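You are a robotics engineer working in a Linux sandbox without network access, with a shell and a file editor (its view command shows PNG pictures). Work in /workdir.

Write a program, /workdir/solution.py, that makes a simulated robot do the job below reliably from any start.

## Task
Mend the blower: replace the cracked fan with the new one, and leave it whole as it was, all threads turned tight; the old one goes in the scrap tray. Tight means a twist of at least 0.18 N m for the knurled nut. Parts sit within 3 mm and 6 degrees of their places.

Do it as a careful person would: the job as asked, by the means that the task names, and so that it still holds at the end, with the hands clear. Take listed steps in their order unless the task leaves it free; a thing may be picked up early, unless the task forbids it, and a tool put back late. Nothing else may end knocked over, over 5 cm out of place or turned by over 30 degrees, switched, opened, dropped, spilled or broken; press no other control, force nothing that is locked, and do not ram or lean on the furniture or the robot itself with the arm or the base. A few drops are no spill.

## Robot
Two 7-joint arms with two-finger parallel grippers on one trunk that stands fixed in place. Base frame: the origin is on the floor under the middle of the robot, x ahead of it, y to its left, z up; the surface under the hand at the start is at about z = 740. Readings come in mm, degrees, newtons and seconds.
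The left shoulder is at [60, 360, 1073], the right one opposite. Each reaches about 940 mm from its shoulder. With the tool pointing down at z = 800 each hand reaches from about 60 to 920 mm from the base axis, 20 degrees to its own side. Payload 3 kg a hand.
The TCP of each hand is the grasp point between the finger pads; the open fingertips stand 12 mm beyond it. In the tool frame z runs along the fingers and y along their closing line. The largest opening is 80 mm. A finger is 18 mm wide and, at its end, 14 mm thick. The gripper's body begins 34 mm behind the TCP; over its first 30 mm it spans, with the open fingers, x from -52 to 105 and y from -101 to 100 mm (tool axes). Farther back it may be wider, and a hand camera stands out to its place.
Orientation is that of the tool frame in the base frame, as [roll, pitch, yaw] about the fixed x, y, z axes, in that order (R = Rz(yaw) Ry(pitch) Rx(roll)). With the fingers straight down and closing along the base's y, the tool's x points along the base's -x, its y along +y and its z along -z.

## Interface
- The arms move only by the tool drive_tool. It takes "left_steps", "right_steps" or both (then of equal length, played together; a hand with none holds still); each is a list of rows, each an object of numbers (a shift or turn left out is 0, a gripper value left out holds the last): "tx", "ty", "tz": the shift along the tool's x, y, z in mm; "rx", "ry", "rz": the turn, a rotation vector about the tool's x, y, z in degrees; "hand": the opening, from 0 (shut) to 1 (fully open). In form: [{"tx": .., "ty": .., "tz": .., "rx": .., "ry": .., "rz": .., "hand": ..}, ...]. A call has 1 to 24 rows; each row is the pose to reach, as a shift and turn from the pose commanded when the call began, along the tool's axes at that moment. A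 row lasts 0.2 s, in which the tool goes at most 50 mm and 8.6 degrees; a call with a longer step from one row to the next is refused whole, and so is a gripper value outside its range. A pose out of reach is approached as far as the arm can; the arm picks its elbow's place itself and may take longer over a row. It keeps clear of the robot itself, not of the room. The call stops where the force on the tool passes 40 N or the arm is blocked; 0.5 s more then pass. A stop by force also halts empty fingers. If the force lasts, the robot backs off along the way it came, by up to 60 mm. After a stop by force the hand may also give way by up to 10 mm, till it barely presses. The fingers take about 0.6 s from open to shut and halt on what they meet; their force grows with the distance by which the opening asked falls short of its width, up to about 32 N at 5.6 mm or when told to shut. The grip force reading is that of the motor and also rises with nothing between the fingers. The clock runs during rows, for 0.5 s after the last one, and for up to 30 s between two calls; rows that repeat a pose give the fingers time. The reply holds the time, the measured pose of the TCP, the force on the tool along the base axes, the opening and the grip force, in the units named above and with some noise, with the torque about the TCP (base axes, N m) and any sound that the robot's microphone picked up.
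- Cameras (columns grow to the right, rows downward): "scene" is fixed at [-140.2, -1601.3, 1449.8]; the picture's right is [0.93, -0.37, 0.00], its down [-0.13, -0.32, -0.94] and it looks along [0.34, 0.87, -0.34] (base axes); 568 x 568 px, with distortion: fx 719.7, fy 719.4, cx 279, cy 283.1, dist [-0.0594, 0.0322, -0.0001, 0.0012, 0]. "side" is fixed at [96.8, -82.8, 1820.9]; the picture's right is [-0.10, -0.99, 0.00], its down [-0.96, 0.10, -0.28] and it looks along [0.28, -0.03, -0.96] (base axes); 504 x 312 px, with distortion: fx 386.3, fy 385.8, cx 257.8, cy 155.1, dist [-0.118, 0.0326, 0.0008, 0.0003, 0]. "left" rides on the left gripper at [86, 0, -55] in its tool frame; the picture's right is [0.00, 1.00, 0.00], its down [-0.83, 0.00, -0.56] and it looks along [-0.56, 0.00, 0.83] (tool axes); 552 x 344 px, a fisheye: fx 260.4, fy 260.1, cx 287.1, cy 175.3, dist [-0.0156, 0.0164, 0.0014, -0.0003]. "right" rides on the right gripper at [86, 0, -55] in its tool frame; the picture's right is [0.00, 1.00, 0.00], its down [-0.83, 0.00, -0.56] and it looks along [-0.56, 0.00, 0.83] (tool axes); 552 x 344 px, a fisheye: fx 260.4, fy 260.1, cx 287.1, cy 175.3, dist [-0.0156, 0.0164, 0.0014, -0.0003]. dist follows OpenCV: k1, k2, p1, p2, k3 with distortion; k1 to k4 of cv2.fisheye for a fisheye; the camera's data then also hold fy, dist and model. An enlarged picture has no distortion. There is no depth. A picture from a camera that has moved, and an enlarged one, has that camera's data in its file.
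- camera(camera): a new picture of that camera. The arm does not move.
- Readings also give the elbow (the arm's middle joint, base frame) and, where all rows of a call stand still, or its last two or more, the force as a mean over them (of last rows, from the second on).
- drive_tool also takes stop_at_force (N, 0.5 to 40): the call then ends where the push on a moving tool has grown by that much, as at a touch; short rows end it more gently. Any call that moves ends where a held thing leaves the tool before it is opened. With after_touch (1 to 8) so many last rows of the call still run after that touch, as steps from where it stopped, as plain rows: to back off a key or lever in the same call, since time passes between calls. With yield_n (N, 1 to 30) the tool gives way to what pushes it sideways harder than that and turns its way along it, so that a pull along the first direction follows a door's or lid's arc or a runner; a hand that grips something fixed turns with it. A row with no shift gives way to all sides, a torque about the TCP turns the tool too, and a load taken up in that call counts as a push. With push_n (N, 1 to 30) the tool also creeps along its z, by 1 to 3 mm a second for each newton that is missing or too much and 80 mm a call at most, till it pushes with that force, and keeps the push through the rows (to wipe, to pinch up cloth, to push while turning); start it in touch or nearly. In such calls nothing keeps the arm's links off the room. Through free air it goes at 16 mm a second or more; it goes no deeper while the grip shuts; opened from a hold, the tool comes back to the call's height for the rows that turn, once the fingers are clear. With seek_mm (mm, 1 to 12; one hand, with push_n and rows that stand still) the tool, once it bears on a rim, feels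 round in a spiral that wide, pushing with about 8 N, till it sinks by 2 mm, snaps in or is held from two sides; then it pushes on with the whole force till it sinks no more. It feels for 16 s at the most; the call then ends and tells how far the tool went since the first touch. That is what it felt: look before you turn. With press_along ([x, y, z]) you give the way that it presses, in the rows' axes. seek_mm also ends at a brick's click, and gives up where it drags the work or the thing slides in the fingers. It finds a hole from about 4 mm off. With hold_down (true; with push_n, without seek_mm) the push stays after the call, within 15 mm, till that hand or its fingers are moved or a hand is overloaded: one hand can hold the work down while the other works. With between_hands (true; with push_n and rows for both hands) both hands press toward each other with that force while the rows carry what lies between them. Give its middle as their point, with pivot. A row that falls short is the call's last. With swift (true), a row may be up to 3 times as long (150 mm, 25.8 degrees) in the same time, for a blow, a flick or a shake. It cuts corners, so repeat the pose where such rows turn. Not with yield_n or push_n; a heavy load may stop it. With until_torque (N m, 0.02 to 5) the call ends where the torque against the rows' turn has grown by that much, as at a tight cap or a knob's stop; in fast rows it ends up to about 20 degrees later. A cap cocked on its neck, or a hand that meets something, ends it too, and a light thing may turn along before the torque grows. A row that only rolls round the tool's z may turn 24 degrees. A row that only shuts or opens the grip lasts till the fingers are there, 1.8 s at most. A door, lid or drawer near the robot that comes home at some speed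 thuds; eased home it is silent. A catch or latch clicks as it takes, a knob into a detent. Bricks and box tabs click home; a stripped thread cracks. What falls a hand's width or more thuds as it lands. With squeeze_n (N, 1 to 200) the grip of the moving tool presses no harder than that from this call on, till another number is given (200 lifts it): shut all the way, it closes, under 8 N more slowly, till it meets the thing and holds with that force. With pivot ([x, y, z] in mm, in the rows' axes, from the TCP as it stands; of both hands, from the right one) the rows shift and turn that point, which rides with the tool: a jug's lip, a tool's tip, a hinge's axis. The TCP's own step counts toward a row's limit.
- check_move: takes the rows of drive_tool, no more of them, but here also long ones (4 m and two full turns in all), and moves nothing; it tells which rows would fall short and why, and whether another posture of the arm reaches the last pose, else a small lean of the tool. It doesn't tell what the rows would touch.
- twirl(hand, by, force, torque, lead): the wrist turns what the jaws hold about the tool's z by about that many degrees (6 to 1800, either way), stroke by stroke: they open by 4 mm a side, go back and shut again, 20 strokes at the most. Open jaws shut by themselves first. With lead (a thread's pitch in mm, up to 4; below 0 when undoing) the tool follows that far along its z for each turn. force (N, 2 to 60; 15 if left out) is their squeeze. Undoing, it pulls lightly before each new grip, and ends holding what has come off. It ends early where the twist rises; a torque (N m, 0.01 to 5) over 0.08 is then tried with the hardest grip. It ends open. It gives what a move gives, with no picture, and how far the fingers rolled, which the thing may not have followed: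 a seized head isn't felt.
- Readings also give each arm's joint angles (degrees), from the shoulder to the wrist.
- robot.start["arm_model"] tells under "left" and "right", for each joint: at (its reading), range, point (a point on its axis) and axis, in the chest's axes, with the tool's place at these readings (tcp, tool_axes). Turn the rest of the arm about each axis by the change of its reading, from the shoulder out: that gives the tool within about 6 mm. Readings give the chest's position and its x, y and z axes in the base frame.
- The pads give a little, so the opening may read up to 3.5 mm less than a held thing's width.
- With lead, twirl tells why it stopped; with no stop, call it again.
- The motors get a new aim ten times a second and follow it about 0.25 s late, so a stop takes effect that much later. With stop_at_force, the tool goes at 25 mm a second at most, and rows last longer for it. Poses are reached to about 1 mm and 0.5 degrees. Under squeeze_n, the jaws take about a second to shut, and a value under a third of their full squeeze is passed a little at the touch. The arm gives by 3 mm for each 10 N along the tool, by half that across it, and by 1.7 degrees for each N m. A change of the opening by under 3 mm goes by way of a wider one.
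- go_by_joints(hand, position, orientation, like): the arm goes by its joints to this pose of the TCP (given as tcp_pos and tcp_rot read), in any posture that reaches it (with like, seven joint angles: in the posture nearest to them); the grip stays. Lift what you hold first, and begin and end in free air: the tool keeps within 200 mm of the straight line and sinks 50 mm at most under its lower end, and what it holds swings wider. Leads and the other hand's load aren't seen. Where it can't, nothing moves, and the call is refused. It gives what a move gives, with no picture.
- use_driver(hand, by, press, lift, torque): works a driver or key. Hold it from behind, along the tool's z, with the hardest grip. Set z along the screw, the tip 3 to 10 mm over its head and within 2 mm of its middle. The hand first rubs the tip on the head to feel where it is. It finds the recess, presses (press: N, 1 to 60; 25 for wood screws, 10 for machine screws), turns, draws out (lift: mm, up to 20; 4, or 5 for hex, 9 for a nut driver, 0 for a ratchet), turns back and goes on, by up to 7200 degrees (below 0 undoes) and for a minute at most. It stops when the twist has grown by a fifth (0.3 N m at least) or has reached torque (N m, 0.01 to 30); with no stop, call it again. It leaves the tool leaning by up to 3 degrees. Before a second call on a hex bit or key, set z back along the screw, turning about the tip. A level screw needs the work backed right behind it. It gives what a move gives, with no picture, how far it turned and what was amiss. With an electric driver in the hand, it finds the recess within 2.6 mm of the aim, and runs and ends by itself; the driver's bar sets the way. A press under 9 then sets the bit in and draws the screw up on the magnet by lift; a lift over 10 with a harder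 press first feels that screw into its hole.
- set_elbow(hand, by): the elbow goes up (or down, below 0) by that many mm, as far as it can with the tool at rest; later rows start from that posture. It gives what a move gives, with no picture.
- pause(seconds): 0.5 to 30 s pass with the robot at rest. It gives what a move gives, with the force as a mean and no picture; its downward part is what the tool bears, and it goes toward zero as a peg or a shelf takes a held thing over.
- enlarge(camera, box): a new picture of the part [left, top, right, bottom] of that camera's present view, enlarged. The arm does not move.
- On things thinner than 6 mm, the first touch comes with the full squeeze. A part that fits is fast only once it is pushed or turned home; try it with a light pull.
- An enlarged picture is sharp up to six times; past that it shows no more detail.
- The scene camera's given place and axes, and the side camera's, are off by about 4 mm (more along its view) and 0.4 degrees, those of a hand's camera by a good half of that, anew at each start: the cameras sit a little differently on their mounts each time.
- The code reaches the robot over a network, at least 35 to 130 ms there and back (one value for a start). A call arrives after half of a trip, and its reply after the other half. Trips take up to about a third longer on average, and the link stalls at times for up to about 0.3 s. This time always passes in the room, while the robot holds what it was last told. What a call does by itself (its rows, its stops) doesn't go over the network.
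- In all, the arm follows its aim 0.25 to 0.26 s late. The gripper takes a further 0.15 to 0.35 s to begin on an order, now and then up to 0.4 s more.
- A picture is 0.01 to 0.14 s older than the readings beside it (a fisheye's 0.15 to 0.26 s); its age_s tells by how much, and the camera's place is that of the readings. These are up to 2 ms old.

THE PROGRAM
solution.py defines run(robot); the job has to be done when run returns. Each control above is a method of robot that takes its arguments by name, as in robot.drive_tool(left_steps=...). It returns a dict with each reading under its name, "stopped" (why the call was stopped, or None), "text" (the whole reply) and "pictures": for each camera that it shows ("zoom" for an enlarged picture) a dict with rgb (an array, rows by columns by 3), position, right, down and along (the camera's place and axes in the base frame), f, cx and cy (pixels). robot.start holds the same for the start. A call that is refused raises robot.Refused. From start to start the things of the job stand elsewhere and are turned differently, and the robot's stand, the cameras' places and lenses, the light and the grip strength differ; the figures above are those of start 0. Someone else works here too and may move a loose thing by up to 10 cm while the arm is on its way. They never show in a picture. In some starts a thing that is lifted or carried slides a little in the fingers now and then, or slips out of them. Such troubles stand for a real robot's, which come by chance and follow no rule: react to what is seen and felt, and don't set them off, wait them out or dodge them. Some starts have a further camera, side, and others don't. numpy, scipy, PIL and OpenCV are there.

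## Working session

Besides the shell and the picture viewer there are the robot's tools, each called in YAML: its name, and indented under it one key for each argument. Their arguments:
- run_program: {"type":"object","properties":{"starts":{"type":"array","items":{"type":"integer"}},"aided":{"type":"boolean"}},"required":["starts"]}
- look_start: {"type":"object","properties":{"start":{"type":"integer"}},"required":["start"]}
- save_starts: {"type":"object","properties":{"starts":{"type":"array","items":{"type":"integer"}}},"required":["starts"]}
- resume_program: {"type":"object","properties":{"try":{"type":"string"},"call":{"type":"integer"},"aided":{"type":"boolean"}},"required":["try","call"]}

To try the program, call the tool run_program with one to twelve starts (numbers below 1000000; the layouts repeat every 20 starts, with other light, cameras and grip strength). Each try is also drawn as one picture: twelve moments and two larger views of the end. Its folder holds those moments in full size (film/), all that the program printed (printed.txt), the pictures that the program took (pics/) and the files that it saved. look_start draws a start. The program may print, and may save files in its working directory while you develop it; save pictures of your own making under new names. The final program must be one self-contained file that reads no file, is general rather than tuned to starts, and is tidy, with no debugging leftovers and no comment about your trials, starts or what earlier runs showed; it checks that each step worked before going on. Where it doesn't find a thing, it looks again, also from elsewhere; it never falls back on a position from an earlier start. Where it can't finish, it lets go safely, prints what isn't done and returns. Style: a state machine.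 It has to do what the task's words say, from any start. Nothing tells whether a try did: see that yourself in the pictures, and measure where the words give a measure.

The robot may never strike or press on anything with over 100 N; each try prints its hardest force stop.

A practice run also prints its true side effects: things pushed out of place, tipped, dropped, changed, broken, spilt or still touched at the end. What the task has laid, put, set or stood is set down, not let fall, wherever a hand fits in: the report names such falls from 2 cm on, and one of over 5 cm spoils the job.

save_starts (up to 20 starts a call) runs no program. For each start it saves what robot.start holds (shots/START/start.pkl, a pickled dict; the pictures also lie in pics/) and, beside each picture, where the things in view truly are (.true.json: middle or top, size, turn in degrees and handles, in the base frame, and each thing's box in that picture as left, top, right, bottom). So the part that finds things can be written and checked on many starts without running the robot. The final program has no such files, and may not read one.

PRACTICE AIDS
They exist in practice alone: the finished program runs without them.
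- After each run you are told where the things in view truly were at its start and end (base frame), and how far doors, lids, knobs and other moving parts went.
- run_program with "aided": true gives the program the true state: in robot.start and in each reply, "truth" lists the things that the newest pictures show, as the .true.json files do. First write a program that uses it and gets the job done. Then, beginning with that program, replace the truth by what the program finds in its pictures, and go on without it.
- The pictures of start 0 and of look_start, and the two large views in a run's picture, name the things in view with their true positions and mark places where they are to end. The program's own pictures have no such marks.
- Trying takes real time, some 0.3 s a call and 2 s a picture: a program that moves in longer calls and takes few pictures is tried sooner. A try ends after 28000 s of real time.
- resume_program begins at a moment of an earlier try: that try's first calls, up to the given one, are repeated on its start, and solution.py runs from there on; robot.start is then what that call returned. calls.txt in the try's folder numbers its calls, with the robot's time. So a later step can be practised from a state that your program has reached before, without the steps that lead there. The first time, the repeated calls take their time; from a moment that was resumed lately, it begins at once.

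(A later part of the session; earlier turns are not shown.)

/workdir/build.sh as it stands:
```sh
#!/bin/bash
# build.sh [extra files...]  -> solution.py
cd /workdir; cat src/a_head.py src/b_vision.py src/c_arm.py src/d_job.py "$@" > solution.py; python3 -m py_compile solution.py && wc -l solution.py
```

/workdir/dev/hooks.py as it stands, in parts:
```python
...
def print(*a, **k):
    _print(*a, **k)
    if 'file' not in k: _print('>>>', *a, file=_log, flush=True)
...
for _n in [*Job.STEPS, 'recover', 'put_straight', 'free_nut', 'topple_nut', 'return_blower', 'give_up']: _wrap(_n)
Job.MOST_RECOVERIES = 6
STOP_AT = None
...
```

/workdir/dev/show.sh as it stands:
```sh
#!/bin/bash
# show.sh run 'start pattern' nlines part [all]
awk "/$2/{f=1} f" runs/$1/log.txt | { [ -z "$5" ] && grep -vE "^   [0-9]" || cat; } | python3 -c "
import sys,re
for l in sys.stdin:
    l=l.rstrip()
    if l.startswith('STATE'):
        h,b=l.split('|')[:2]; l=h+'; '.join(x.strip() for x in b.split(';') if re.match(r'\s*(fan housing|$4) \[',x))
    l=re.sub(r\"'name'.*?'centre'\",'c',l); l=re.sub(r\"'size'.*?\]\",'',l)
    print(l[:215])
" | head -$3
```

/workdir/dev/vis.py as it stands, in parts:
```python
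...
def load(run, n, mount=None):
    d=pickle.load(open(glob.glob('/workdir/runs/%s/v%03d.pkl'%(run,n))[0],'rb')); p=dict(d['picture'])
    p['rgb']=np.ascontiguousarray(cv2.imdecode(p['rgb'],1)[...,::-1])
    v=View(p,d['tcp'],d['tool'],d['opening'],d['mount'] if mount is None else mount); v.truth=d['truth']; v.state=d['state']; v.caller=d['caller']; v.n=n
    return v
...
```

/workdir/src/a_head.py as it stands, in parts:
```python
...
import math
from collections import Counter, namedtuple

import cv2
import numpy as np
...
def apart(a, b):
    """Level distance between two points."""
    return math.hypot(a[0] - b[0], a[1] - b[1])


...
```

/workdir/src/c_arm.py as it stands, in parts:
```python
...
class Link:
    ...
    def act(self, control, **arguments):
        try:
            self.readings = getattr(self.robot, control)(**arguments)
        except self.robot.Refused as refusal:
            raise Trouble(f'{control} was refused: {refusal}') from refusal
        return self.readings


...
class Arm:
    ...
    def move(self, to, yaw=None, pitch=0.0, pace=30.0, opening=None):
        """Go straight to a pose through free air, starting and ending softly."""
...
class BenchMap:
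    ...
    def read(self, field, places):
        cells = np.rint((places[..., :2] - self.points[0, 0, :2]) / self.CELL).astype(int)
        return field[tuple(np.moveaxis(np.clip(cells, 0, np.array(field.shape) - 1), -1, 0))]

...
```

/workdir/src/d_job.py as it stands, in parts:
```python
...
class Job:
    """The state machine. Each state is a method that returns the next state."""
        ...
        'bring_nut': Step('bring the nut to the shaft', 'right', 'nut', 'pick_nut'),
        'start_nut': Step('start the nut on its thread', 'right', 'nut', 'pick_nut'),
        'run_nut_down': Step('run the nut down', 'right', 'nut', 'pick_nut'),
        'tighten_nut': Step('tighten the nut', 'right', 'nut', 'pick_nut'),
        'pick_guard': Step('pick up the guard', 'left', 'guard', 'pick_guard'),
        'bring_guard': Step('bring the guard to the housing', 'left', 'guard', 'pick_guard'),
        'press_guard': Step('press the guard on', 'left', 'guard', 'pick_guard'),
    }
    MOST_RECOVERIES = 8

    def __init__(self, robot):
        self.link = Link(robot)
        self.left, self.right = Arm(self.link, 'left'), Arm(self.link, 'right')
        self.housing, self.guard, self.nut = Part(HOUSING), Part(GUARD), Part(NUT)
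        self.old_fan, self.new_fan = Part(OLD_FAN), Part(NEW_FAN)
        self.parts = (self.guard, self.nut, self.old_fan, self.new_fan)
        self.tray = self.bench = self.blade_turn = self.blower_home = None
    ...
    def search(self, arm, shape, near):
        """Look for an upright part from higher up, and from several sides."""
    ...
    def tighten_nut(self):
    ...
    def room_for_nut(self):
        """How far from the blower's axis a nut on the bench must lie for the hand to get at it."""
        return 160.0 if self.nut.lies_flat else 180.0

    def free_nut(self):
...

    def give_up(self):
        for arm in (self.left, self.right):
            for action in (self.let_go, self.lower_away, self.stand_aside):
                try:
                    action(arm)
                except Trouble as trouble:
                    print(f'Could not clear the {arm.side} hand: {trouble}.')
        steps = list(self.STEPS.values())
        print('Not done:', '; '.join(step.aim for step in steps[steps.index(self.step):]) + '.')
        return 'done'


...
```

```bash
cd /workdir; cp -r src /tmp/src_v4; python3 - <<'E'
p='src/d_job.py'; s=open(p).read()
s=s.replace('''        return 160.0 if self.nut.lies_flat else 180.0
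''','''        on_far_side = self.nut.top[1] - self.housing.top[1] > 0.6 * apart(self.nut.top, self.housing.top)
        return (160.0 if self.nut.lies_flat else 180.0) + 36.0 * on_far_side
''')
old=s[s.index("    def give_up(self):"):s.index("        steps = list(self.STEPS.values())")]
new='''    def give_up(self):
        arms = (self.left, self.right)
        chores = [partial(chore, arm) for arm in arms for chore in (self.let_go, self.lower_away)]
        if self.blower_home is not None:
            chores.append(self.return_blower)
        for chore in chores + [partial(self.stand_aside, arm) for arm in arms]:
            try:
                chore()
            except Trouble as trouble:
                print(f'Could not clear up: {trouble}.')
'''
s=s.replace(old,new).replace("MOST_RECOVERIES = 8","MOST_RECOVERIES = 10")
open(p,'w').write(s)
p='src/a_head.py'; s=open(p).read()
s=s.replace("from collections import Counter, namedtuple\n","from collections import Counter, namedtuple\nfrom functools import partial\n")
open(p,'w').write(s)
E
sed -i 's/^Job.MOST_RECOVERIES = 6/Job.MOST_RECOVERIES = 10/' dev/hooks.py
sed -i 's/^_DROPS, _RANGE, _FINISH = .*/_DROPS, _RANGE, _FINISH = 2, (15, 100), True/' dev/nutloop.py
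./build.sh dev/hooks.py dev/nutloop.py
```

```text
1438 solution.py
```

run_program:
  starts: [172,173,177,178,179,180]
  aided: true

```text
start 172: the program ran to its end; ended at 884 s after 573 calls; force stops 0; side effects: none; picture: runs/032_start172/film.png
truly, at the start (base frame, mm): fan housing middle [448.0, -40.0, 796.0], turned -90.0 degrees; fan middle [602.0, 271.0, 758.0], turned -109.0 degrees; knurled nut middle [448.0, -40.0, 839.0], turned -90.0 degrees; fan guard middle [448.0, -40.0, 858.0], turned -90.0 degrees; cracked fan middle [443.0, -42.0, 814.0], turned -90.0 degrees; scrap top [412.0, -332.0, 744.0], turned -92.0 degrees; scrap tray middle [412.0, -332.0, 755.0], turned -92.0 degrees; leaflet middle [706.0, -96.0, 873.0], turned -95.0 degrees
truly, at the end (base frame, mm): fan housing middle [446.0, -43.0, 796.0], turned -88.0 degrees; fan middle [442.0, -45.0, 814.0], turned -87.0 degrees; knurled nut middle [446.0, -43.0, 839.0], turned -169.0 degrees; fan guard middle [446.0, -43.0, 858.0], turned -90.0 degrees; cracked fan middle [413.0, -337.0, 762.0], turned -49.0 degrees; scrap top [412.0, -332.0, 744.0], turned -92.0 degrees; scrap tray middle [412.0, -332.0, 755.0], turned -92.0 degrees
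Could not lay the nut aside: practice drop.
Could not lay the nut aside (1): practice drop.
Could not pick up the nut: the fingers shut to 0 mm, which is not the nut.
Could not tighten the nut: the nut is not home.
The blower is mended.

start 173: the program ran to its end; ended at 782 s after 494 calls; force stops 0; side effects: none; picture: runs/032_start173/film.png
truly, at the start (base frame, mm): fan housing middle [547.0, -16.0, 796.0], turned -77.0 degrees; fan middle [504.0, 293.0, 758.0], turned -116.0 degrees; knurled nut middle [547.0, -16.0, 839.0], turned -77.0 degrees; fan guard middle [547.0, -16.0, 858.0], turned -77.0 degrees; cracked fan middle [543.0, -19.0, 814.0], turned -77.0 degrees; scrap top [490.0, -367.0, 744.0], turned -68.0 degrees; leaflet middle [831.0, -10.0, 873.0], turned -96.0 degrees; scrap tray middle [490.0, -367.0, 755.0], turned -68.0 degrees
truly, at the end (base frame, mm): fan housing middle [544.0, -7.0, 796.0], turned -76.0 degrees; fan middle [543.0, -2.0, 814.0], turned 163.0 degrees; knurled nut middle [544.0, -7.0, 839.0], turned -38.0 degrees; fan guard middle [544.0, -7.0, 858.0], turned -77.0 degrees; cracked fan middle [490.0, -372.0, 762.0], turned -54.0 degrees; scrap top [490.0, -367.0, 744.0], turned -68.0 degrees; scrap tray middle [490.0, -367.0, 755.0], turned -68.0 degrees
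Could not lay the nut aside: practice drop.
Could not lay the nut aside (1): practice drop.
Could not tighten the nut: the nut is not home.
The blower is mended.

start 177: the program ran to its end; ended at 723 s after 467 calls; force stops 0; side effects: none; picture: runs/032_start177/film.png
truly, at the start (base frame, mm): fan housing middle [462.0, -23.0, 796.0], turned -83.0 degrees; fan middle [677.0, 200.0, 758.0], turned -5.0 degrees; knurled nut middle [462.0, -23.0, 839.0], turned -83.0 degrees; fan guard middle [462.0, -23.0, 858.0], turned -83.0 degrees; cracked fan middle [457.0, -26.0, 814.0], turned -83.0 degrees; scrap top [486.0, -279.0, 744.0], turned -93.0 degrees; leaflet middle [757.0, -237.0, 873.0], turned -98.0 degrees; scrap tray middle [486.0, -279.0, 755.0], turned -93.0 degrees
truly, at the end (base frame, mm): fan housing middle [458.0, -22.0, 796.0], turned -80.0 degrees; fan middle [454.0, -25.0, 814.0], turned -83.0 degrees; knurled nut middle [458.0, -22.0, 839.0], turned -56.0 degrees; fan guard middle [458.0, -22.0, 858.0], turned -82.0 degrees; cracked fan middle [482.0, -287.0, 762.0], turned -60.0 degrees; scrap top [486.0, -281.0, 744.0], turned -93.0 degrees; scrap tray middle [486.0, -281.0, 755.0], turned -93.0 degrees
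Could not lay the nut aside: practice drop.
Could not lay the nut aside (1): practice drop.
The blower is mended.

start 178: the program ran to its end; ended at 803 s after 603 calls; force stops 0; side effects: none; picture: runs/032_start178/film.png
truly, at the start (base frame, mm): fan housing middle [510.0, -59.0, 796.0], turned -86.0 degrees; fan middle [528.0, 232.0, 758.0], turned 37.0 degrees; knurled nut middle [510.0, -59.0, 839.0], turned -86.0 degrees; fan guard middle [510.0, -59.0, 858.0], turned -86.0 degrees; cracked fan middle [506.0, -62.0, 814.0], turned -86.0 degrees; scrap top [433.0, -346.0, 744.0], turned -79.0 degrees; scrap tray middle [433.0, -346.0, 755.0], turned -79.0 degrees; leaflet middle [779.0, -3.0, 873.0], turned -94.0 degrees
truly, at the end (base frame, mm): fan housing middle [512.0, -58.0, 796.0], turned -85.0 degrees; fan middle [528.0, 232.0, 758.0], turned 37.0 degrees; knurled nut middle [554.0, -215.0, 747.0], turned 50.0 degrees; fan guard middle [389.0, 429.0, 754.0], turned -85.0 degrees; cracked fan middle [516.0, -55.0, 814.0], turned 97.0 degrees; scrap top [433.0, -346.0, 744.0], turned -79.0 degrees; scrap tray middle [433.0, -346.0, 755.0], turned -79.0 degrees
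Could not lay the nut aside: practice drop.
Could not lay the nut aside: the fingers met something over the nut.
Could not lay the nut aside: the nut has left the fingers.
Could not lay the nut aside: the nut has left the fingers.
Could not lay the nut aside (1): practice drop.
Could not lay the nut aside (1): the fingers met something over the nut.
Could not lay the nut aside (1): the fingers met something over the nut.
Could not lay the nut aside (1): the fingers met something over the nut.
Could not lay the nut aside (1): the fingers met something over the nut.
Could not lay the nut aside (1): the fingers met something over the nut.
Could not lay the nut aside (1): the fingers met something over the nut.
Could not lay the nut aside (1): the fingers met something over the nut.
Could not lay the nut aside (1): the fingers met something over the nut.
Could not lay the nut aside (1): the fingers met something over the nut.
Could not lay the nut aside (1): the fingers met something over the nut.
Not done: lay the nut aside (1); take the cracked fan out; lay the cracked fan in the scrap tray; pick up the new fan; bring the new fan to the shaft; slide the new fan home; pick up the nut; bring the nut to the shaft; start the nut on its thread; run the nut down; tighten the nut; pick up the guard; bring the guard to the housing; press the guard on.

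start 179: the program ran to its end; ended at 752 s after 483 calls; force stops 0; side effects: none; picture: runs/032_start179/film.png
truly, at the start (base frame, mm): fan housing middle [413.0, 65.0, 796.0], turned -51.0 degrees; fan middle [525.0, 387.0, 758.0], turned 39.0 degrees; knurled nut middle [413.0, 65.0, 839.0], turned -51.0 degrees; fan guard middle [413.0, 65.0, 858.0], turned -51.0 degrees; cracked fan middle [411.0, 60.0, 814.0], turned -51.0 degrees; scrap top [489.0, -292.0, 744.0], turned -97.0 degrees; leaflet middle [738.0, -109.0, 873.0], turned -86.0 degrees; scrap tray middle [489.0, -292.0, 755.0], turned -97.0 degrees
truly, at the end (base frame, mm): fan housing middle [411.0, 69.0, 796.0], turned -52.0 degrees; fan middle [416.0, 70.0, 814.0], turned 67.0 degrees; knurled nut middle [411.0, 69.0, 839.0], turned 148.0 degrees; fan guard middle [411.0, 69.0, 858.0], turned -51.0 degrees; cracked fan middle [488.0, -296.0, 762.0], turned -51.0 degrees; scrap top [489.0, -292.0, 744.0], turned -97.0 degrees; scrap tray middle [489.0, -292.0, 755.0], turned -97.0 degrees
Could not lay the nut aside: practice drop.
Could not lay the nut aside (1): practice drop.
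The blower is mended.

start 180: the program ran to its end; ended at 575 s after 416 calls; force stops 0; side effects: none; picture: runs/032_start180/film.png
truly, at the start (base frame, mm): fan housing middle [418.0, -18.0, 796.0], turned -91.0 degrees; fan middle [405.0, 229.0, 758.0], turned -69.0 degrees; knurled nut middle [418.0, -18.0, 839.0], turned -91.0 degrees; fan guard middle [418.0, -18.0, 858.0], turned -91.0 degrees; cracked fan middle [413.0, -20.0, 814.0], turned -91.0 degrees; scrap top [415.0, -377.0, 744.0], turned -110.0 degrees; leaflet middle [725.0, -114.0, 873.0], turned -78.0 degrees; scrap tray middle [415.0, -377.0, 755.0], turned -110.0 degrees
truly, at the end (base frame, mm): fan housing middle [413.0, -20.0, 796.0], turned -88.0 degrees; fan middle [405.0, 229.0, 758.0], turned -69.0 degrees; knurled nut middle [444.0, -196.0, 747.0], turned 179.0 degrees; fan guard middle [545.0, 429.0, 754.0], turned -91.0 degrees; cracked fan middle [417.0, -380.0, 762.0], turned 37.0 degrees; scrap top [415.0, -377.0, 744.0], turned -110.0 degrees; scrap tray middle [415.0, -377.0, 755.0], turned -110.0 degrees; leaflet middle [754.0, -109.0, 873.0], turned -84.0 degrees
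Could not lay the nut aside: practice drop.
Could not lay the nut aside: the fingers met something over the nut.
Could not lay the nut aside: the nut has left the fingers.
Could not lay the nut aside (1): practice drop.
Could not pick up the new fan: the right hand fell short of its aim.
Could not pick up the new fan: the right hand fell short of its aim.
Could not pick up the new fan: the right hand fell short of its aim.
Could not pick up the new fan: the right hand fell short of its aim.
Could not pick up the new fan: the right hand fell short of its aim.
Could not pick up the new fan: the right hand fell short of its aim.
Could not pick up the new fan: the right hand fell short of its aim.
Could not pick up the new fan: the right hand fell short of its aim.
Could not pick up the new fan: the right hand fell short of its aim.
Could not pick up the new fan: the right hand fell short of its aim.
Could not pick up the new fan: the right hand fell short of its aim.
Could not clear up: the right hand fell short of its aim.
Not done: pick up the new fan; bring the new fan to the shaft; slide the new fan home; pick up the nut; bring the nut to the shaft; start the nut on its thread; run the nut down; tighten the nut; pick up the guard; bring the guard to the housing; press the guard on.
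```

```bash
cd /workdir; bash dev/show.sh 032_start180 'STATE scrap_old' 45 'knurled nut' all | cut -c1-220; grep -n "joint" runs/032_start180/calls.txt | head -3; tail -5 runs/032_start180/calls.txt | cut -c1-400
```

```text
STATE scrap_old_fan 539.0 fan housing [413. -20. 852.] -88.0 0; knurled nut [ 444. -196.  754.] 179.0 180
   542.6 r drive n15 {'stop_at_force': 10.0} [413.2, -19.6, 906.5] [179.9, -0.1, 180.0] F [0.9, 0.3, 0.2] T -0.02 w 39.7 29.2
   546.4 r drive n16  [414.2, -377.7, 906.8] [-179.8, -0.1, -180.0] F [-0.6, -0.2, -0.3] T -0.03 w 39.7 30.3
   547.4 r drive n1  [412.1, -378.1, 906.9] [179.7, 0.1, -180.0] F [-0.3, 0.2, -0.5] T 0.0 w 39.7 30.0
   549.4 r drive n7  [413.0, -377.8, 801.0] [-179.7, 0.2, -180.0] F [-0.2, -0.2, -1.0] T -0.02 w 39.7 30.3
   552.5 r drive n16 {'stop_at_force': 3.0} [412.9, -376.8, 779.9] [-179.7, 0.2, -180.0] F [0.2, 0.1, 0.2] T 0.0 w 39.7 29.9 stopped in row 13 (right hand): the force on the tool changed by as much as was asked; the
   553.5 r drive n1  [412.4, -377.9, 780.2] [-179.7, 0.2, -180.0] F [0.6, -0.6, -0.2] T 0.02 w 58.8 0.1
   554.6 r drive n3  [413.6, -378.0, 810.0] [179.9, 0.1, 180.0] F [-0.1, 0.5, 0.0] T -0.01 w 58.8 0.1
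   556.2 r drive n3  [388.8, -376.5, 832.3] [179.9, 0.1, 180.0] F [0.2, -0.1, 0.5] T 0.03 w 79.8 0.1
  MEASURE v95 cracked fan [ 412.4 -378.   780.6] axis [0. 0.] sup 0.80 intool [-23.5  -1.6  51.8] err [0.4 0.  0.6] tilt 0 yaw 37.0
STATE pick_new_fan 556.2 fan housing [413. -20. 852.] -88.0 0; knurled nut [ 444. -196.  754.] 179.0 180
   558.6 r drive n4  [388.2, -377.1, 854.7] [-179.9, 0.0, 180.0] F [0.9, 0.3, 0.2] T -0.01 w 79.8 0.1
>>> Could not pick up the new fan: the right hand fell short of its aim.
STATE recover 558.6 fan housing [413. -20. 852.] -88.0 0; knurled nut [ 444. -196.  754.] 179.0 180
   559.3 l drive n1  [432.2, 499.3, 1066.6] [-179.7, -0.1, 179.9] F [0.6, 0.4, 0.5] T 0.02 w 80.0 0.1
   560.1 r drive n3  [388.0, -376.8, 855.7] [-179.9, 0.0, 180.0] F [-0.7, -0.2, -0.2] T 0.01 w 79.8 0.0
>>> Could not pick up the new fan: the right hand fell short of its aim.
STATE recover 560.1 fan housing [413. -20. 852.] -88.0 0; knurled nut [ 444. -196.  754.] 179.0 180
   560.8 l drive n1  [431.1, 499.4, 1066.9] [179.8, 0.0, 179.9] F [-0.6, 0.9, -0.7] T -0.01 w 80.0 0.2
   561.6 r drive n3  [388.0, -376.8, 855.6] [-179.9, 0.0, 180.0] F [0.5, -0.8, -0.4] T -0.01 w 79.8 0.0
>>> Could not pick up the new fan: the right hand fell short of its aim.
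STATE recover 561.6 fan housing [413. -20. 852.] -88.0 0; knurled nut [ 444. -196.  754.] 179.0 180
   562.3 l drive n1  [431.1, 499.4, 1066.8] [179.8, 0.0, 179.9] F [0.8, 0.4, 0.2] T 0.02 w 80.0 0.1
   563.1 r drive n3  [388.0, -376.8, 855.6] [-179.9, 0.0, 180.0] F [-0.8, -0.5, 0.7] T -0.01 w 79.8 0.1
>>> Could not pick up the new fan: the right hand fell short of its aim.
STATE recover 563.1 fan housing [413. -20. 852.] -88.0 0; knurled nut [ 444. -196.  754.] 179.0 180
   563.9 l drive n1  [431.7, 499.3, 1067.5] [-179.7, -0.1, 179.9] F [-0.6, -0.1, 0.5] T -0.01 w 80.0 0.0
   564.6 r drive n3  [388.0, -376.8, 855.6] [-179.9, 0.0, 180.0] F [-0.1, 0.1, 1.4] T 0.02 w 79.8 0.0
>>> Could not pick up the new fan: the right hand fell short of its aim.
STATE recover 564.6 fan housing [413. -20. 852.] -88.0 0; knurled nut [ 444. -196.  754.] 179.0 180
   565.4 l drive n1  [432.1, 500.6, 1067.6] [179.8, 0.0, 179.9] F [0.9, -0.3, -0.2] T -0.01 w 80.0 0.0
   566.1 r drive n3  [388.0, -376.8, 855.6] [-179.9, 0.0, 180.0] F [0.0, 0.5, 0.3] T -0.03 w 79.8 0.1
>>> Could not pick up the new fan: the right hand fell short of its aim.
STATE recover 566.1 fan housing [413. -20. 852.] -88.0 0; knurled nut [ 444. -196.  754.] 179.0 180
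   566.9 l drive n1  [432.1, 500.5, 1067.6] [179.8, 0.0, 179.9] F [-0.1, 0.6, -0.7] T 0.03 w 80.0 0.1
   567.7 r drive n3  [388.0, -376.8, 855.6] [-179.9, 0.0, 180.0] F [-0.4, 0.0, 0.0] T 0.02 w 79.8 0.1
>>> Could not pick up the new fan: the right hand fell short of its aim.
STATE recover 567.7 fan housing [413. -20. 852.] -88.0 0; knurled nut [ 444. -196.  754.] 179.0 180
   568.4 l drive n1  [431.8, 499.5, 1067.5] [-179.7, -0.1, 179.9] F [-0.2, 0.4, -0.4] T 0.0 w 80.0 0.1
   569.2 r drive n3  [388.0, -376.8, 855.6] [-179.9, 0.0, 180.0] F [0.4, 0.7, -0.1] T 0.01 w 79.8 0.0
>>> Could not pick up the new fan: the right hand fell short of its aim.
STATE recover 569.2 fan housing [413. -20. 852.] -88.0 0; knurled nut [ 444. -196.  754.] 179.0 180
   570.0 l drive n1  [432.5, 499.4, 1067.3] [-180.0, 0.3, 179.9] F [-0.4, -0.1, 0.9] T 0.0 w 80.0 0.1
   570.7 r drive n3  [388.0, -376.8, 855.6] [-179.9, 0.0, 180.0] F [0.9, -0.2, 0.0] T 0.03 w 79.8 0.1
>>> Could not pick up the new fan: the right hand fell short of its aim.
412 571.5 s drive_tool
413 572.2 s drive_tool
414 573.0 s drive_tool
415 573.8 s drive_tool
416 574.5 s drive_tool
```

```bash
cd /workdir; for s in 172 173; do echo == $s; bash dev/show.sh 032_start$s 'STATE tighten_nut' 50 'knurled nut' all | grep -vE "^   [0-9.]+ . drive" | cut -c1-260; done; echo == 178; bash dev/show.sh 032_start178 'INJECT 2' 70 'knurled nut' all | cut -c1-200
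```

```text
== 172
STATE tighten_nut 768.5 fan housing [447. -41. 852.] -88.0 0; knurled nut [447. -41. 846.] -156.0 0
   784.9 r twirl n0 {'by': 720.0, 'torque': 0.27, 'lead': 1.25, 'force': 30.0} [446.6, -41.6, 846.7] [179.8, 0.3, -56.1] F [-0.1, -0.4, -0.2] T 0.0 w 44.3 0.1 fingers rolled: 1.0 | strokes: 2 | stopped: the twist at
  MEASURE v115 housing [446.7 -42.4 851.9] axis [0. 0.] sup 0.76 intool [-24.7  -1.3  55.1] err [ 0.7 -1.4 -0.1] tilt 0 yaw -88.0
  MEASURE v116 nut [445.3 -42.3 848.2] axis [ 0.6 -0.1] sup 0.75 intool [-23.3  -1.3  58.9] err [-0.7 -1.3  2.2] tilt 0 yaw -166.0
>>> Could not tighten the nut: the nut is not home.
STATE recover 791.0 fan housing [446. -41. 852.] -88.0 0; knurled nut [446. -41. 846.] -166.0 0
  FIND v117 nut [448.3 -42.3 846. ] sup 0.91 err [ 2.3 -1.3  0. ] tilt 0 yaw -166.0
  MEASURE v118 nut [445.8 -42.4 848.8] axis [ 0.6 -0. ] sup 0.85 intool [-25.8  -0.8 135.7] err [-0.2 -1.4  2.8] tilt 0 yaw -166.0
  FIND v117 nut [499.3 -43.8 754. ] sup 0.84 err [ 53.3  -2.8 -92. ] tilt 0 yaw -166.0
  MEASURE v119 nut [494.4 -43.2 760.2] axis [-0.4  0.8] sup 0.34 intool [-74.8  -1.6 224.2] err [ 48.4  -2.2 -85.8] tilt 0 yaw -166.0
  FIND v121 nut [446.8 -40.8 846. ] sup 0.88 err [0.8 0.2 0. ] tilt 0 yaw -166.0
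  MEASURE v122 nut [446.8 -42.8 847.6] axis [-0.4  0.6] sup 0.92 intool [-23.7  -0.6 137.5] err [ 0.8 -1.8  1.6] tilt 0 yaw -166.0
STATE pick_nut 797.6 fan housing [446. -41. 852.] -88.0 0; knurled nut [446. -41. 846.] -166.0 0
  MEASURE v123 housing [446.7 -42.6 851.9] axis [0. 0.] sup 0.75 intool [-24.7   1.5  55.1] err [ 0.7 -1.6 -0.1] tilt 0 yaw -88.0
  MEASURE v124 nut [445.7 -42.1 847.1] axis [0. 0.] sup 0.75 intool [-24.3  -0.6  54.8] err [-0.3 -1.1  1.1] tilt 0 yaw -166.0
STATE start_nut 809.0 fan housing [446. -41. 852.] -88.0 0; knurled nut [446. -41. 846.] -166.0 0
STATE run_nut_down 812.8 fan housing [447. -42. 852.] -86.0 0; knurled nut [447. -42. 846.] -169.0 0
STATE tighten_nut 816.7 fan housing [447. -42. 852.] -88.0 0; knurled nut [447. -42. 846.] -169.0 0
   833.7 r twirl n0 {'by': 720.0, 'torque': 0.27, 'lead': 1.25, 'force': 30.0} [446.1, -42.1, 847.3] [179.7, -0.2, -61.6] F [-0.3, 0.4, 0.1] T -0.03 w 45.7 0.0 fingers rolled: 2.0 | strokes: 2 | stopped: the twist a
== 173
STATE tighten_nut 659.7 fan housing [544.  -8. 852.] -76.0 0; knurled nut [544.  -8. 846.] -22.0 0
   676.4 r twirl n0 {'by': 720.0, 'torque': 0.27, 'lead': 1.25, 'force': 30.0} [544.3, -8.2, 846.8] [-180.0, 0.1, -66.4] F [0.1, -0.1, 0.2] T -0.05 w 44.2 0.0 fingers rolled: 11.0 | strokes: 2 | stopped: the twist a
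  MEASURE v87 housing [544.1  -7.1 851.9] axis [0. 0.] sup 0.76 intool [-24.    1.2  55. ] err [ 0.1  0.9 -0.1] tilt 0 yaw -76.0
  MEASURE v88 nut [542.8  -6.9 848.1] axis [ 0.8 -0. ] sup 0.76 intool [-22.7   1.4  58.9] err [-1.2  1.1  2.1] tilt 0 yaw -31.0
>>> Could not tighten the nut: the nut is not home.
STATE recover 682.8 fan housing [544.  -8. 852.] -76.0 0; knurled nut [544.  -8. 846.] -31.0 0
  FIND v89 nut [545.8  -8.4 846. ] sup 0.93 err [ 1.8 -0.4  0. ] tilt 0 yaw -31.0
  MEASURE v90 nut [543.3  -7.1 848.5] axis [ 0.7 -0.1] sup 0.87 intool [-25.6  -0.4 136.5] err [-0.7  0.9  2.5] tilt 0 yaw -31.0
  FIND v89 nut [598.3 -11.4 754. ] sup 0.85 err [ 54.3  -3.4 -92. ] tilt 0 yaw -31.0
  MEASURE v91 nut [593.6  -8.5 758.6] axis [ 0.2 -1.2] sup 0.33 intool [-75.7  -1.6 226.5] err [ 49.6  -0.5 -87.4] tilt 0 yaw -31.0
  FIND v93 nut [544.3  -5.4 846. ] sup 0.91 err [0.3 2.6 0. ] tilt 0 yaw -31.0
  MEASURE v94 nut [544.3  -8.2 848.6] axis [-0.5  0.9] sup 0.89 intool [-24.1  -0.5 136.7] err [ 0.3 -0.2  2.6] tilt 0 yaw -31.0
STATE pick_nut 690.0 fan housing [544.  -8. 852.] -76.0 0; knurled nut [544.  -8. 846.] -31.0 0
  MEASURE v95 housing [544.1  -7.3 852.1] axis [0. 0.] sup 0.76 intool [-24.5  -0.6  55.9] err [0.1 0.7 0.1] tilt 0 yaw -76.0
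  MEASURE v96 nut [543.6  -6.7 847.5] axis [0. 0.] sup 0.77 intool [-25.6   1.5  55.9] err [-0.4  1.3  1.5] tilt 0 yaw -31.0
STATE start_nut 702.5 fan housing [544.  -8. 852.] -76.0 0; knurled nut [544.  -8. 846.] -31.0 0
STATE run_nut_down 706.9 fan housing [543.  -7. 852.] -76.0 0; knurled nut [543.  -7. 846.] -36.0 0
STATE tighten_nut 712.5 fan housing [544.  -8. 852.] -76.0 0; knurled nut [544.  -8. 846.] -36.0 0
== 178
INJECT 2 d 30 pace 25 [ 0.2 -1.  -0. ]
   636.2 r drive n5  [536.0, -181.1, 882.3] [179.6, 0.2, -179.9] F [-0.9, 0.8, 0.0] T 0.02 w 36.1 0.0 heard: thud
   637.3 r drive n1  [536.7, -181.2, 882.0] [179.7, 0.3, -180.0] F [0.5, -0.7, 0.4] T 0.04 w 0.0 21.8
>>> Could not lay the nut aside (1): practice drop.
STATE recover 637.3 fan housing [512. -58. 852.] -85.0 0; knurled nut [ 554. -215.  754.] 50.0 180
   638.9 r drive n5  [534.6, -181.7, 985.3] [-179.8, 0.0, 180.0] F [0.4, 0.4, -0.2] T 0.01 w 0.0 21.0
   640.3 r drive n4  [537.9, -180.0, 1063.5] [179.9, -0.2, -179.9] F [0.4, -0.7, 0.5] T 0.0 w 0.0 21.0
   641.9 r drive n5  [493.3, -95.4, 1063.3] [179.9, -0.2, 180.0] F [0.1, 0.0, -0.6] T 0.02 w 0.0 21.3
   643.2 r drive n4  [494.6, -98.2, 985.4] [-179.8, 0.3, 179.6] F [-0.7, -0.7, 0.4] T -0.01 w 80.2 0.0
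  FIND v124 nut [ 507.  -182.3  846. ] sup 0.56 err [-47.   32.7  92. ] tilt 180 yaw 50.0
  MEASURE v125 nut [ 510.6 -173.6  841.6] axis [3.4 1.8] sup 0.37 intool [-15.7 -74.8 144.1] err [-43.4  41.4  87.6] tilt 180 yaw 50.0
  FIND v124 nut [ 555.  -215.3  754. ] sup 0.99 err [ 1.  -0.3  0. ] tilt 180 yaw 50.0
  MEASURE v126 nut [ 554.7 -214.   755.4] axis [-0.4  0.2] sup 0.96 intool [ -59.7 -114.5  230.7] err [0.7 1.  1.4] tilt 180 yaw 50.0
   645.8 r drive n4  [494.2, -98.1, 985.7] [-179.8, -0.3, -89.2] F [-0.9, 0.3, 0.2] T -0.01 w 80.2 0.0
   646.9 r drive n3  [519.3, -122.3, 984.7] [-179.9, 0.1, -90.5] F [0.5, 0.6, 0.9] T -0.02 w 80.2 0.0
  FIND v128 nut none
  FIND v128 nut [ 555.  -213.8  754. ] sup 0.94 err [1.  1.2 0. ] tilt 180 yaw 50.0
  MEASURE v129 nut [ 554.6 -214.   756.2] axis [-0.1 -0. ] sup 0.97 intool [ 91.7 -35.7 228.4] err [0.6 1.  2.2] tilt 180 yaw 50.0
STATE put_straight 646.9 fan housing [512. -58. 852.] -85.0 0; knurled nut [ 554. -215.  754.] 50.0 180
   649.0 r drive n4  [519.1, -124.7, 1066.9] [-179.9, 0.1, -90.5] F [0.3, 0.1, -0.3] T -0.01 w 80.2 0.0
   650.6 r drive n5  [554.6, -213.4, 1063.8] [180.0, 0.3, -75.0] F [-0.3, 0.2, -0.6] T 0.0 w 80.2 0.0
   652.0 r drive n4  [555.7, -214.4, 984.8] [179.9, -0.4, -75.1] F [-0.6, 0.3, 0.4] T -0.01 w 80.2 0.0
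   653.9 r drive n7  [550.7, -213.9, 805.7] [-179.9, 0.0, -75.0] F [0.3, -0.5, -0.9] T 0.02 w 47.1 0.1
   656.2 r drive n13 {'stop_at_force': 6.0} [555.2, -211.7, 782.3] [-179.9, 0.0, -75.0] F [-0.1, -0.1, 0.9] T 0.05 w 47.1 0.1 stopped in row 8 (right hand): the force on the tool changed by as much as
>>> Could not lay the nut aside (1): the fingers met something over the nut.
STATE recover 656.2 fan housing [512. -58. 852.] -85.0 0; knurled nut [ 554. -215.  754.] 50.0 180
   658.4 r drive n8  [553.5, -212.5, 985.7] [-179.9, 0.0, -75.0] F [0.1, -0.3, -0.3] T 0.01 w 47.1 0.0
   660.0 r drive n5  [555.5, -213.3, 985.0] [179.7, -0.3, 179.5] F [0.2, -0.1, -0.4] T -0.02 w 47.1 0.1
   661.2 r drive n1  [528.9, -214.4, 985.8] [-180.0, 0.2, -179.7] F [0.2, 0.1, -0.3] T 0.01 w 79.9 0.0
  FIND v130 nut [ 517.1 -217.   846. ] sup 0.53 err [-36.9  -2.   92. ] tilt 180 yaw 50.0
  MEASURE v131 nut [ 511.7 -214.4  852.8] axis [ 0. -0.] sup 0.37 intool [ 17.7   0.  133. ] err [-42.3   0.6  98.8] tilt 180 yaw 50.0
  FIND v130 nut [ 554.6 -215.5  754. ] sup 0.99 err [ 0.6 -0.5  0. ] tilt 180 yaw 50.0
  MEASURE v132 nut [ 554.5 -214.5  756.2] axis [-0.1 -0.1] sup 0.96 intool [-24.8  -0.3 229.7] err [0.5 0.5 2.2] tilt 180 yaw 50.0
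   663.7 r drive n4  [528.9, -214.2, 985.2] [-180.0, -0.2, -89.2] F [0.3, 0.4, 0.1] T 0.0 w 79.9 0.0
   664.9 r drive n3  [554.5, -239.2, 984.8] [180.0, -0.2, -90.4] F [0.9, -1.1, 0.6] T 0.01 w 79.9 0.0
  FIND v134 nut [ 554.6 -250.   846. ] sup 0.52 err [  0.6 -35.   92. ] tilt 180 yaw 50.0
  MEASURE v135 nut [ 551.6 -252.5  844.6] axis [-3.4  0.3] sup 0.37 intool [ 12.8   2.8 140.3] err [ -2.4 -37.5  90.6] tilt 180 yaw 50.0
  FIND v134 nut [ 556.1 -214.   754. ] sup 0.99 err [2.1 1.  0. ] tilt 180 yaw 50.0
  MEASURE v136 nut [ 555.  -214.9  756.2] axis [-0.1 -0.3] sup 0.98 intool [-25.1  -0.3 228.5] err [1.  0.1 2.2] tilt 180 yaw 50.0
STATE put_straight 664.9 fan housing [512. -58. 852.] -85.0 0; knurled nut [ 554. -215.  754.] 50.0 180
   667.4 r drive n4  [555.4, -214.4, 985.3] [-179.8, 0.1, -75.3] F [0.4, -0.5, -0.4] T 0.03 w 79.9 0.0
   669.5 r drive n7  [554.9, -215.3, 806.6] [-180.0, 0.1, -74.7] F [-0.2, -0.8, -0.1] T 0.04 w 46.8 0.0
   671.8 r drive n13 {'stop_at_force': 6.0} [555.5, -215.2, 782.3] [179.9, 0.1, -74.7] F [0.0, -0.5, 1.4] T -0.01 w 46.8 0.0 stopped in row 8 (right hand): the force on the tool changed by as much as 
>>> Could not lay the nut aside (1): the fingers met something over the nut.
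STATE recover 671.8 fan housing [512. -58. 852.] -85.0 0; knurled nut [ 554. -215.  754.] 50.0 180
   674.0 r drive n8  [554.0, -216.2, 983.5] [-180.0, 0.1, -74.7] F [-0.1, -0.1, 0.1] T 0.0 w 46.8 0.1
   675.5 r drive n5  [553.6, -214.4, 983.9] [-179.9, 0.2, 179.5] F [0.5, 0.0, 0.3] T 0.03 w 46.8 0.0
   676.8 r drive n1  [531.7, -215.1, 985.3] [-179.9, 0.2, -179.8] F [-0.4, 0.1, 0.5] T -0.03 w 80.1 0.0
  FIND v137 nut [ 517.5 -216.4  846. ] sup 0.51 err [-36.5  -1.4  92. ] tilt 180 yaw 50.0
  MEASURE v138 nut [ 513.4 -214.7  850.4] axis [-2.6  0.3] sup 0.37 intool [ 18.8   0.7 134.9] err [-40.6   0.3  96.4] tilt 180 yaw 50.0
  FIND v137 nut [ 555.  -214.9  754. ] sup 0.99 err [1.  0.1 0. ] tilt 180 yaw 50.0
  MEASURE v139 nut [ 554.5 -214.5  756.4] axis [-0.1  0. ] sup 0.96 intool [-22.    0.9 229. ] err [0.5 0.5 2.4] tilt 180 yaw 50.0
   679.3 r drive n4  [530.3, -214.7, 986.3] [179.7, 0.2, -89.7] F [0.3, 0.5, 0.0] T -0.01 w 80.1 0.1
   680.5 r drive n3  [555.4, -239.2, 986.5] [-179.6, -0.3, -90.2] F [0.0, 0.1, -0.8] T -0.02 w 80.1 0.1
  FIND v141 nut [ 555.  -250.9  846. ] sup 0.52 err [  1.  -35.9  92. ] tilt 180 yaw 50.0
  MEASURE v142 nut [ 551.2 -252.8  845.8] axis [-1.9 -0.7] sup 0.38 intool [ 12.8   5.1 140.8] err [ -2.8 -37.8  91.8] tilt 180 yaw 50.0
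  FIND v141 nut [ 555.  -213.4  754. ] sup 0.99 err [1.  1.6 0. ] tilt 180 yaw 50.0
  MEASURE v143 nut [ 554.9 -214.9  756.2] axis [-0.1 -0.2] sup 0.98 intool [-25.5   2.2 230.2] err [0.9 0.1 2.2] tilt 180 yaw 50.0
STATE put_straight 680.5 fan housing [512. -58. 852.] -85.0 0; knurled nut [ 554. -215.  754.] 50.0 180
   683.0 r drive n4  [554.6, -216.0, 983.5] [179.9, 0.0, -75.2] F [0.3, 0.0, -0.3] T -0.03 w 80.1 0.0
   684.9 r drive n7  [553.8, -215.0, 803.6] [180.0, 0.3, -75.1] F [0.0, -0.6, 0.1] T 0.0 w 47.2 0.1
   687.1 r drive n12 {'stop_at_force': 6.0} [555.2, -215.5, 782.2] [180.0, 0.3, -75.1] F [1.3, -0.8, 0.9] T 0.04 w 47.2 0.0 stopped in row 8 (right hand): the force on the tool changed by as much as w
>>> Could not lay the nut aside (1): the fingers met something over the nut.
STATE recover 687.1 fan housing [512. -58. 852.] -85.0 0; knurled nut [ 554. -215.  754.] 50.0 180
   689.3 r drive n8  [554.8, -213.1, 985.5] [179.9, 0.1, -74.6] F [-0.3, -0.6, -0.9] T -0.03 w 47.2 0.1
   690.8 r drive n5  [556.1, -214.0, 985.3] [-179.6, 0.0, 179.3] F [0.1, 0.8, -0.6] T -0.03 w 47.2 0.0
   692.2 r drive n1  [530.7, -215.8, 984.8] [179.5, 0.0, -179.6] F [-0.3, 0.0, -0.1] T -0.03 w 79.7 0.0
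  FIND v144 nut [ 517.4 -216.4  846. ] sup 0.51 err [-36.6  -1.4  92. ] tilt 180 yaw 50.0
  MEASURE v145 nut [ 513.6 -215.   849. ] axis [-2.5  0.1] sup 0.38 intool [ 17.1  -0.3 135.9] err [-40.4  -0.   95. ] tilt 180 yaw 50.0
  FIND v144 nut [ 554.9 -214.9  754. ] sup 0.99 err [0.9 0.1 0. ] tilt 180 yaw 50.0Exception ignored on flushing sys.stdout:
BrokenPipeError: [Errno 32] Broken pipe
Exception ignored on flushing sys.stdout:
BrokenPipeError: [Errno 32] Broken pipe
Traceback (most recent call last):
  File "<string>", line 8, in <module>
    print(l[:215])
    ~~~~~^^^^^^^^^
BrokenPipeError: [Errno 32] Broken pipe
```

```bash
cd /workdir; grep -n " 55[0-9]\.[0-9] s" runs/032_start180/calls.txt; cat > dev/probe.py <<'E'

def run(robot):
    s = robot.start
    for side in ('left','right'): print(side, s[side+'_tcp_pos'], s[side+'_tcp_rot'], s[side+'_joint angles'], s[side+'_elbow'])
    for j in s.get('arm_model', {}).get('right', {}).get('joints', []): print(j)
    print(robot.check_move(right_steps=[{'tz':-25},{'tz':-50},{'tz':-80},{'tz':-150}])['text'])
    o = robot.drive_tool(right_steps=[{'tz':-25},{'tz':-50},{'tz':-80}]); print(o['text'])
E
./build.sh dev/probe.py; python3 - <<'E'
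import pickle
s=pickle.load(open('/workdir/shots/0/start.pkl','rb'))
print(s['arm_model']['right'])
import glob,re
import numpy as np
zs=[]
for f in glob.glob('/workdir/runs/02[0-5]*/log.txt'):
    t=open(f).read()
    m=re.search(r'STATE tighten_nut.*?MEASURE v\d+ nut \[(.*?)\]',t,re.S)
    if m: zs.append(float(m[1].split()[2])-846)
print(np.round(sorted(zs),1))
E
```

```text
390:390 552.5 s drive_tool
391:391 553.5 s drive_tool
392:392 554.6 s drive_tool
393:393 556.2 s drive_tool
394:394 556.2 s enlarge
395:395 558.6 s drive_tool
396:396 559.3 s drive_tool
1341 solution.py
{'at': [4.04, -13.58, 4.19, 127.37, 1.08, 66.17, 7.69], 'range': [[-164.0, 164.0], [-99.0, 99.0], [-164.0, 164.0], [6.0, 174.0], [-164.0, 164.0], [-33.0, 179.0], [-209.0, 119.0]], 'point': [[60.0, -360.0, 0.0], [60.0, -360.0, 0.0], [-14.0, -365.2, 307.2], [65.4, -353.6, 326.5], [446.3, -300.6, 246.8], [446.3, -300.6, 246.8], [533.5, -288.8, 139.8]], 'axis': [[0.0, 0.0, 1.0], [-0.0705, 0.9975, 0.0], [-0.2342, -0.0165, 0.9721], [-0.1412, 0.9898, -0.0172], [0.9066, 0.1223, -0.404], [-0.1337, 0.991, 0.0], [0.0001, 0.0, -1.0]], 'slides': [False, False, False, False, False, False, False], 'tcp': [533.5, -288.8, 39.8], 'tool_axes': [[-1.0, 0.0001, -0.0001], [0.0001, 1.0, 0.0], [0.0001, 0.0, -1.0]]}
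[-0.8 -0.7 -0.7 -0.7 -0.6 -0.6 -0.6 -0.3 -0.3 -0.3 -0.2 -0.2  0.1  0.2
  0.2  0.3  1.2  1.3  1.3  1.4  1.5  1.5  1.5  1.5  1.8  1.9]
```

resume_program:
  try: "032_start180"
  call: 393

```text
start 180: the program ran to its end; ended at 563 s after 2 calls; force stops 0; side effects: none; picture: runs/033_start180/film.png
truly, at the start (base frame, mm): fan housing middle [418.0, -18.0, 796.0], turned -91.0 degrees; fan middle [405.0, 229.0, 758.0], turned -69.0 degrees; knurled nut middle [418.0, -18.0, 839.0], turned -91.0 degrees; fan guard middle [418.0, -18.0, 858.0], turned -91.0 degrees; cracked fan middle [413.0, -20.0, 814.0], turned -91.0 degrees; scrap top [415.0, -377.0, 744.0], turned -110.0 degrees; leaflet middle [725.0, -114.0, 873.0], turned -78.0 degrees; scrap tray middle [415.0, -377.0, 755.0], turned -110.0 degrees
truly, at the end (base frame, mm): fan housing middle [408.0, 1.0, 796.0], turned -94.0 degrees; fan middle [405.0, 229.0, 758.0], turned -69.0 degrees; knurled nut middle [468.0, -39.0, 811.0], turned -92.0 degrees; fan guard middle [545.0, 429.0, 754.0], turned -91.0 degrees; cracked fan middle [407.0, -4.0, 814.0], turned -39.0 degrees; scrap top [415.0, -377.0, 744.0], turned -110.0 degrees; scrap tray middle [415.0, -377.0, 755.0], turned -110.0 degrees
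left [431.8, 499.1, 1066.5] [-179.8, -0.1, 180.0] [-15.8, -26.1, -4.5, 145.8, -2.1, 60.4, -18.8] [-2.2, 351.6, 1394.0]
right [397.4, -554.6, 829.6] [180.0, 0.1, 179.4] [-128.5, -24.1, 109.2, 153.8, 53.8, 28.5, -67.3] [216.6, -290.0, 1352.3]
every row is in reach
clock: 562.5
left_tcp_pos: [432.0, 499.0, 1066.5]
left_tcp_rot: [-179.8, -0.1, 180.0]
left_contact_force: [0.3, 0.1, 0.1]
left_ft_torque: [0.03, 0.05, 0.01]
left_gripper_width: 80.1
left_gripper_force: 0.0
left_joint angles: [-15.8, -26.1, -4.5, 145.8, -2.1, 60.4, -18.8]
left_elbow: [-2.5, 347.0, 1393.3]
right_tcp_pos: [396.2, -557.6, 909.1]
right_tcp_rot: [180.0, 0.1, 179.4]
right_contact_force: [0.3, -0.6, 0.2]
right_ft_torque: [0.0, 0.02, -0.02]
right_gripper_width: 80.1
right_gripper_force: 0.1
right_joint angles: [-99.5, -29.3, 75.3, 154.8, 44.6, 42.5, -61.6]
right_elbow: [160.5, -239.3, 1360.8]
right joints allow a turn about the tool's z of: [200.0, -170.0]
chest position: [0.1, -0.1, 1073.1]
chest axes: [[1.0, -0.0001, -0.0002], [0.0001, 1.0, 0.0001], [0.0002, -0.0001, 1.0]]
```

```bash
cd /workdir; cat > dev/probe.py <<'E'

def run(robot):
    def show(tag, s): print(tag, s['clock'], s['right_tcp_pos'], s['right_tcp_rot'], s['right_joint angles'], s['right_elbow'], s.get('stopped'), s['text'].split('chest axes')[-1].split('\n',1)[-1][:300])
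    show('start', robot.start)
    job = Job(robot); arm = job.right
    try:
        arm.move(np.array([388., -377, 832]), 0.0); show('moved', job.link.readings)
        arm.move(np.array([388., -377, 912]), 0.0); show('up', job.link.readings)
    except Trouble as t: print(t); show('short', job.link.readings)
    for by in (60, 60, 150):
        try: show('elbow', job.link.act('set_elbow', hand='right', by=by))
        except Trouble as t: print(t)
    arm.move(np.array([430., -500, 1065]), 0.0); show('rest', job.link.readings)
    try: show('elbow', job.link.act('set_elbow', hand='right', by=100))
    except Trouble as t: print(t)
    try: show('joints', job.link.act('go_by_joints', hand='right', position=[430., -500, 1065], orientation=[180., 0, 180], like=[-20., -25, 0, 145, 0, 60, 20]))
    except Trouble as t: print(t)
E
./build.sh dev/probe.py
```

```text
1351 solution.py
```

resume_program:
  try: "032_start180"
  call: 393

```text
start 180: the program ran to its end; ended at 573 s after 8 calls; force stops 0; side effects: none; picture: runs/034_start180/film.png
truly, at the start (base frame, mm): fan housing middle [418.0, -18.0, 796.0], turned -91.0 degrees; fan middle [405.0, 229.0, 758.0], turned -69.0 degrees; knurled nut middle [418.0, -18.0, 839.0], turned -91.0 degrees; fan guard middle [418.0, -18.0, 858.0], turned -91.0 degrees; cracked fan middle [413.0, -20.0, 814.0], turned -91.0 degrees; scrap top [415.0, -377.0, 744.0], turned -110.0 degrees; leaflet middle [725.0, -114.0, 873.0], turned -78.0 degrees; scrap tray middle [415.0, -377.0, 755.0], turned -110.0 degrees
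truly, at the end (base frame, mm): fan housing middle [408.0, 1.0, 796.0], turned -94.0 degrees; fan middle [405.0, 229.0, 758.0], turned -69.0 degrees; knurled nut middle [468.0, -39.0, 811.0], turned -92.0 degrees; fan guard middle [545.0, 429.0, 754.0], turned -91.0 degrees; cracked fan middle [407.0, -4.0, 814.0], turned -39.0 degrees; scrap top [415.0, -377.0, 744.0], turned -110.0 degrees; scrap tray middle [415.0, -377.0, 755.0], turned -110.0 degrees
start 561.3 [397.4, -554.6, 829.6] [180.0, 0.1, 179.4] [-128.5, -24.1, 109.2, 153.8, 53.8, 28.5, -67.3] [216.6, -290.0, 1352.3] None : [[1.0, -0.0001, -0.0001], [0.0001, 1.0, 0.0], [0.0001, 0.0, 1.0]]
moved 563.3 [385.1, -380.1, 832.4] [-179.9, 0.1, -179.8] [-80.5, -21.5, 92.1, 164.7, 57.5, 25.5, -43.2] [121.5, -230.3, 1367.8] None : [[1.0, 0.0, -0.0001], [0.0, 1.0, 0.0], [0.0001, 0.0, 1.0]]
up 564.6 [384.6, -376.7, 912.7] [180.0, -0.3, -179.9] [-57.5, -40.6, 65.0, 164.9, 51.6, 48.9, -39.1] [30.9, -169.4, 1333.8] None : [[1.0, 0.0, 0.0], [0.0, 1.0, 0.0], [0.0, 0.0, 1.0]]
elbow 566.2 [385.1, -377.0, 912.4] [180.0, -0.3, -179.8] [-27.3, -23.8, 29.2, 168.0, 20.1, 35.1, -17.1] [25.2, -296.4, 1394.2] None : [[1.0, 0.0, 0.0], [0.0, 1.0, 0.0002], [0.0, -0.0002, 1.0]]
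elbow 567.5 [385.1, -376.9, 912.4] [180.0, -0.3, -179.8] [-11.0, -21.8, 9.7, 168.5, 6.5, 33.5, -7.6] [21.4, -338.6, 1398.3] None : [[1.0, 0.0, 0.0], [0.0, 1.0, 0.0001], [0.0, -0.0001, 1.0]]
elbow 568.4 [385.3, -376.8, 912.6] [180.0, -0.3, -179.8] [-11.1, -21.8, 9.7, 168.5, 6.6, 33.5, -7.7] [20.4, -336.7, 1398.8] None : [[1.0, 0.0, 0.0], [0.0, 1.0, 0.0], [0.0, 0.0, 1.0]]
rest 570.5 [431.3, -501.3, 1067.2] [179.8, 0.0, -180.0] [-19.3, -26.1, -1.5, 145.8, -0.5, 60.3, -20.3] [-1.8, -341.3, 1394.0] None : [[1.0, 0.0, 0.0], [0.0, 1.0, 0.0], [0.0, 0.0, 1.0]]
elbow 571.4 [431.3, -501.2, 1067.2] [179.8, 0.0, 179.9] [-19.3, -26.1, -1.5, 145.8, -0.5, 60.3, -20.3] [-3.8, -341.0, 1391.1] None : [[1.0, 0.0, 0.0], [0.0, 1.0, 0.0], [0.0, 0.0, 1.0]]
joints 572.8 [430.3, -499.7, 1065.5] [179.9, 0.0, 179.9] [5.4, -28.9, -24.4, 146.0, -13.0, 61.4, -9.8] [-22.6, -401.0, 1385.5] None : [[1.0, 0.0, 0.0], [0.0, 1.0, 0.0], [0.0, 0.0, 1.0]]
```

```bash
cd /workdir; python3 - <<'E'
import glob,re
import numpy as np
np.set_printoptions(linewidth=200)
for st,name,seat in (('seat_new_fan','new fan',832),('tighten_nut','nut',846),('press_guard','guard',872)):
    R=[]
    for f in glob.glob('/workdir/runs/0[123]*/log.txt'):
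        if int(f.split('/')[-2][:3])<17: continue
        t=open(f).read()
        for m in re.finditer(r'STATE %s.*?(?=\nSTATE|\Z)'%st,t,re.S):
            k=re.findall(r'MEASURE v\d+ %s \[(.*?)\] axis \[(.*?)\] sup (\S+)'%name,m[0])
            if k: R.append((float(k[-1][0].split()[2])-seat, np.hypot(*map(float,k[-1][1].split())), float(k[-1][2])))
    R=np.array(R); print(name,len(R))
    for c,n in enumerate(('dz','tilt','sup')): print('  ',n,np.round(np.percentile(R[:,c],[0,5,25,50,75,95,100]),2))
E
```

```text
new fan 33
   dz [-1.3  -0.62  0.3   0.6   1.4   1.96  2.5 ]
   tilt [0.1  0.1  0.2  0.42 0.64 1.01 1.17]
   sup [0.69 0.69 0.72 0.74 0.77 0.8  0.82]
nut 33
   dz [-0.8  -0.7  -0.3   0.3   1.5   2.04  2.2 ]
   tilt [0.4  0.47 0.6  0.7  0.81 0.92 1.12]
   sup [0.72 0.74 0.77 0.81 0.85 0.93 0.94]
guard 32
   dz [-0.5  -0.4  -0.1   0.    0.3   0.65  1.7 ]
   tilt [0.   0.   0.1  0.14 0.22 0.31 0.58]
   sup [0.44 0.56 0.64 0.66 0.67 0.68 0.68]
```

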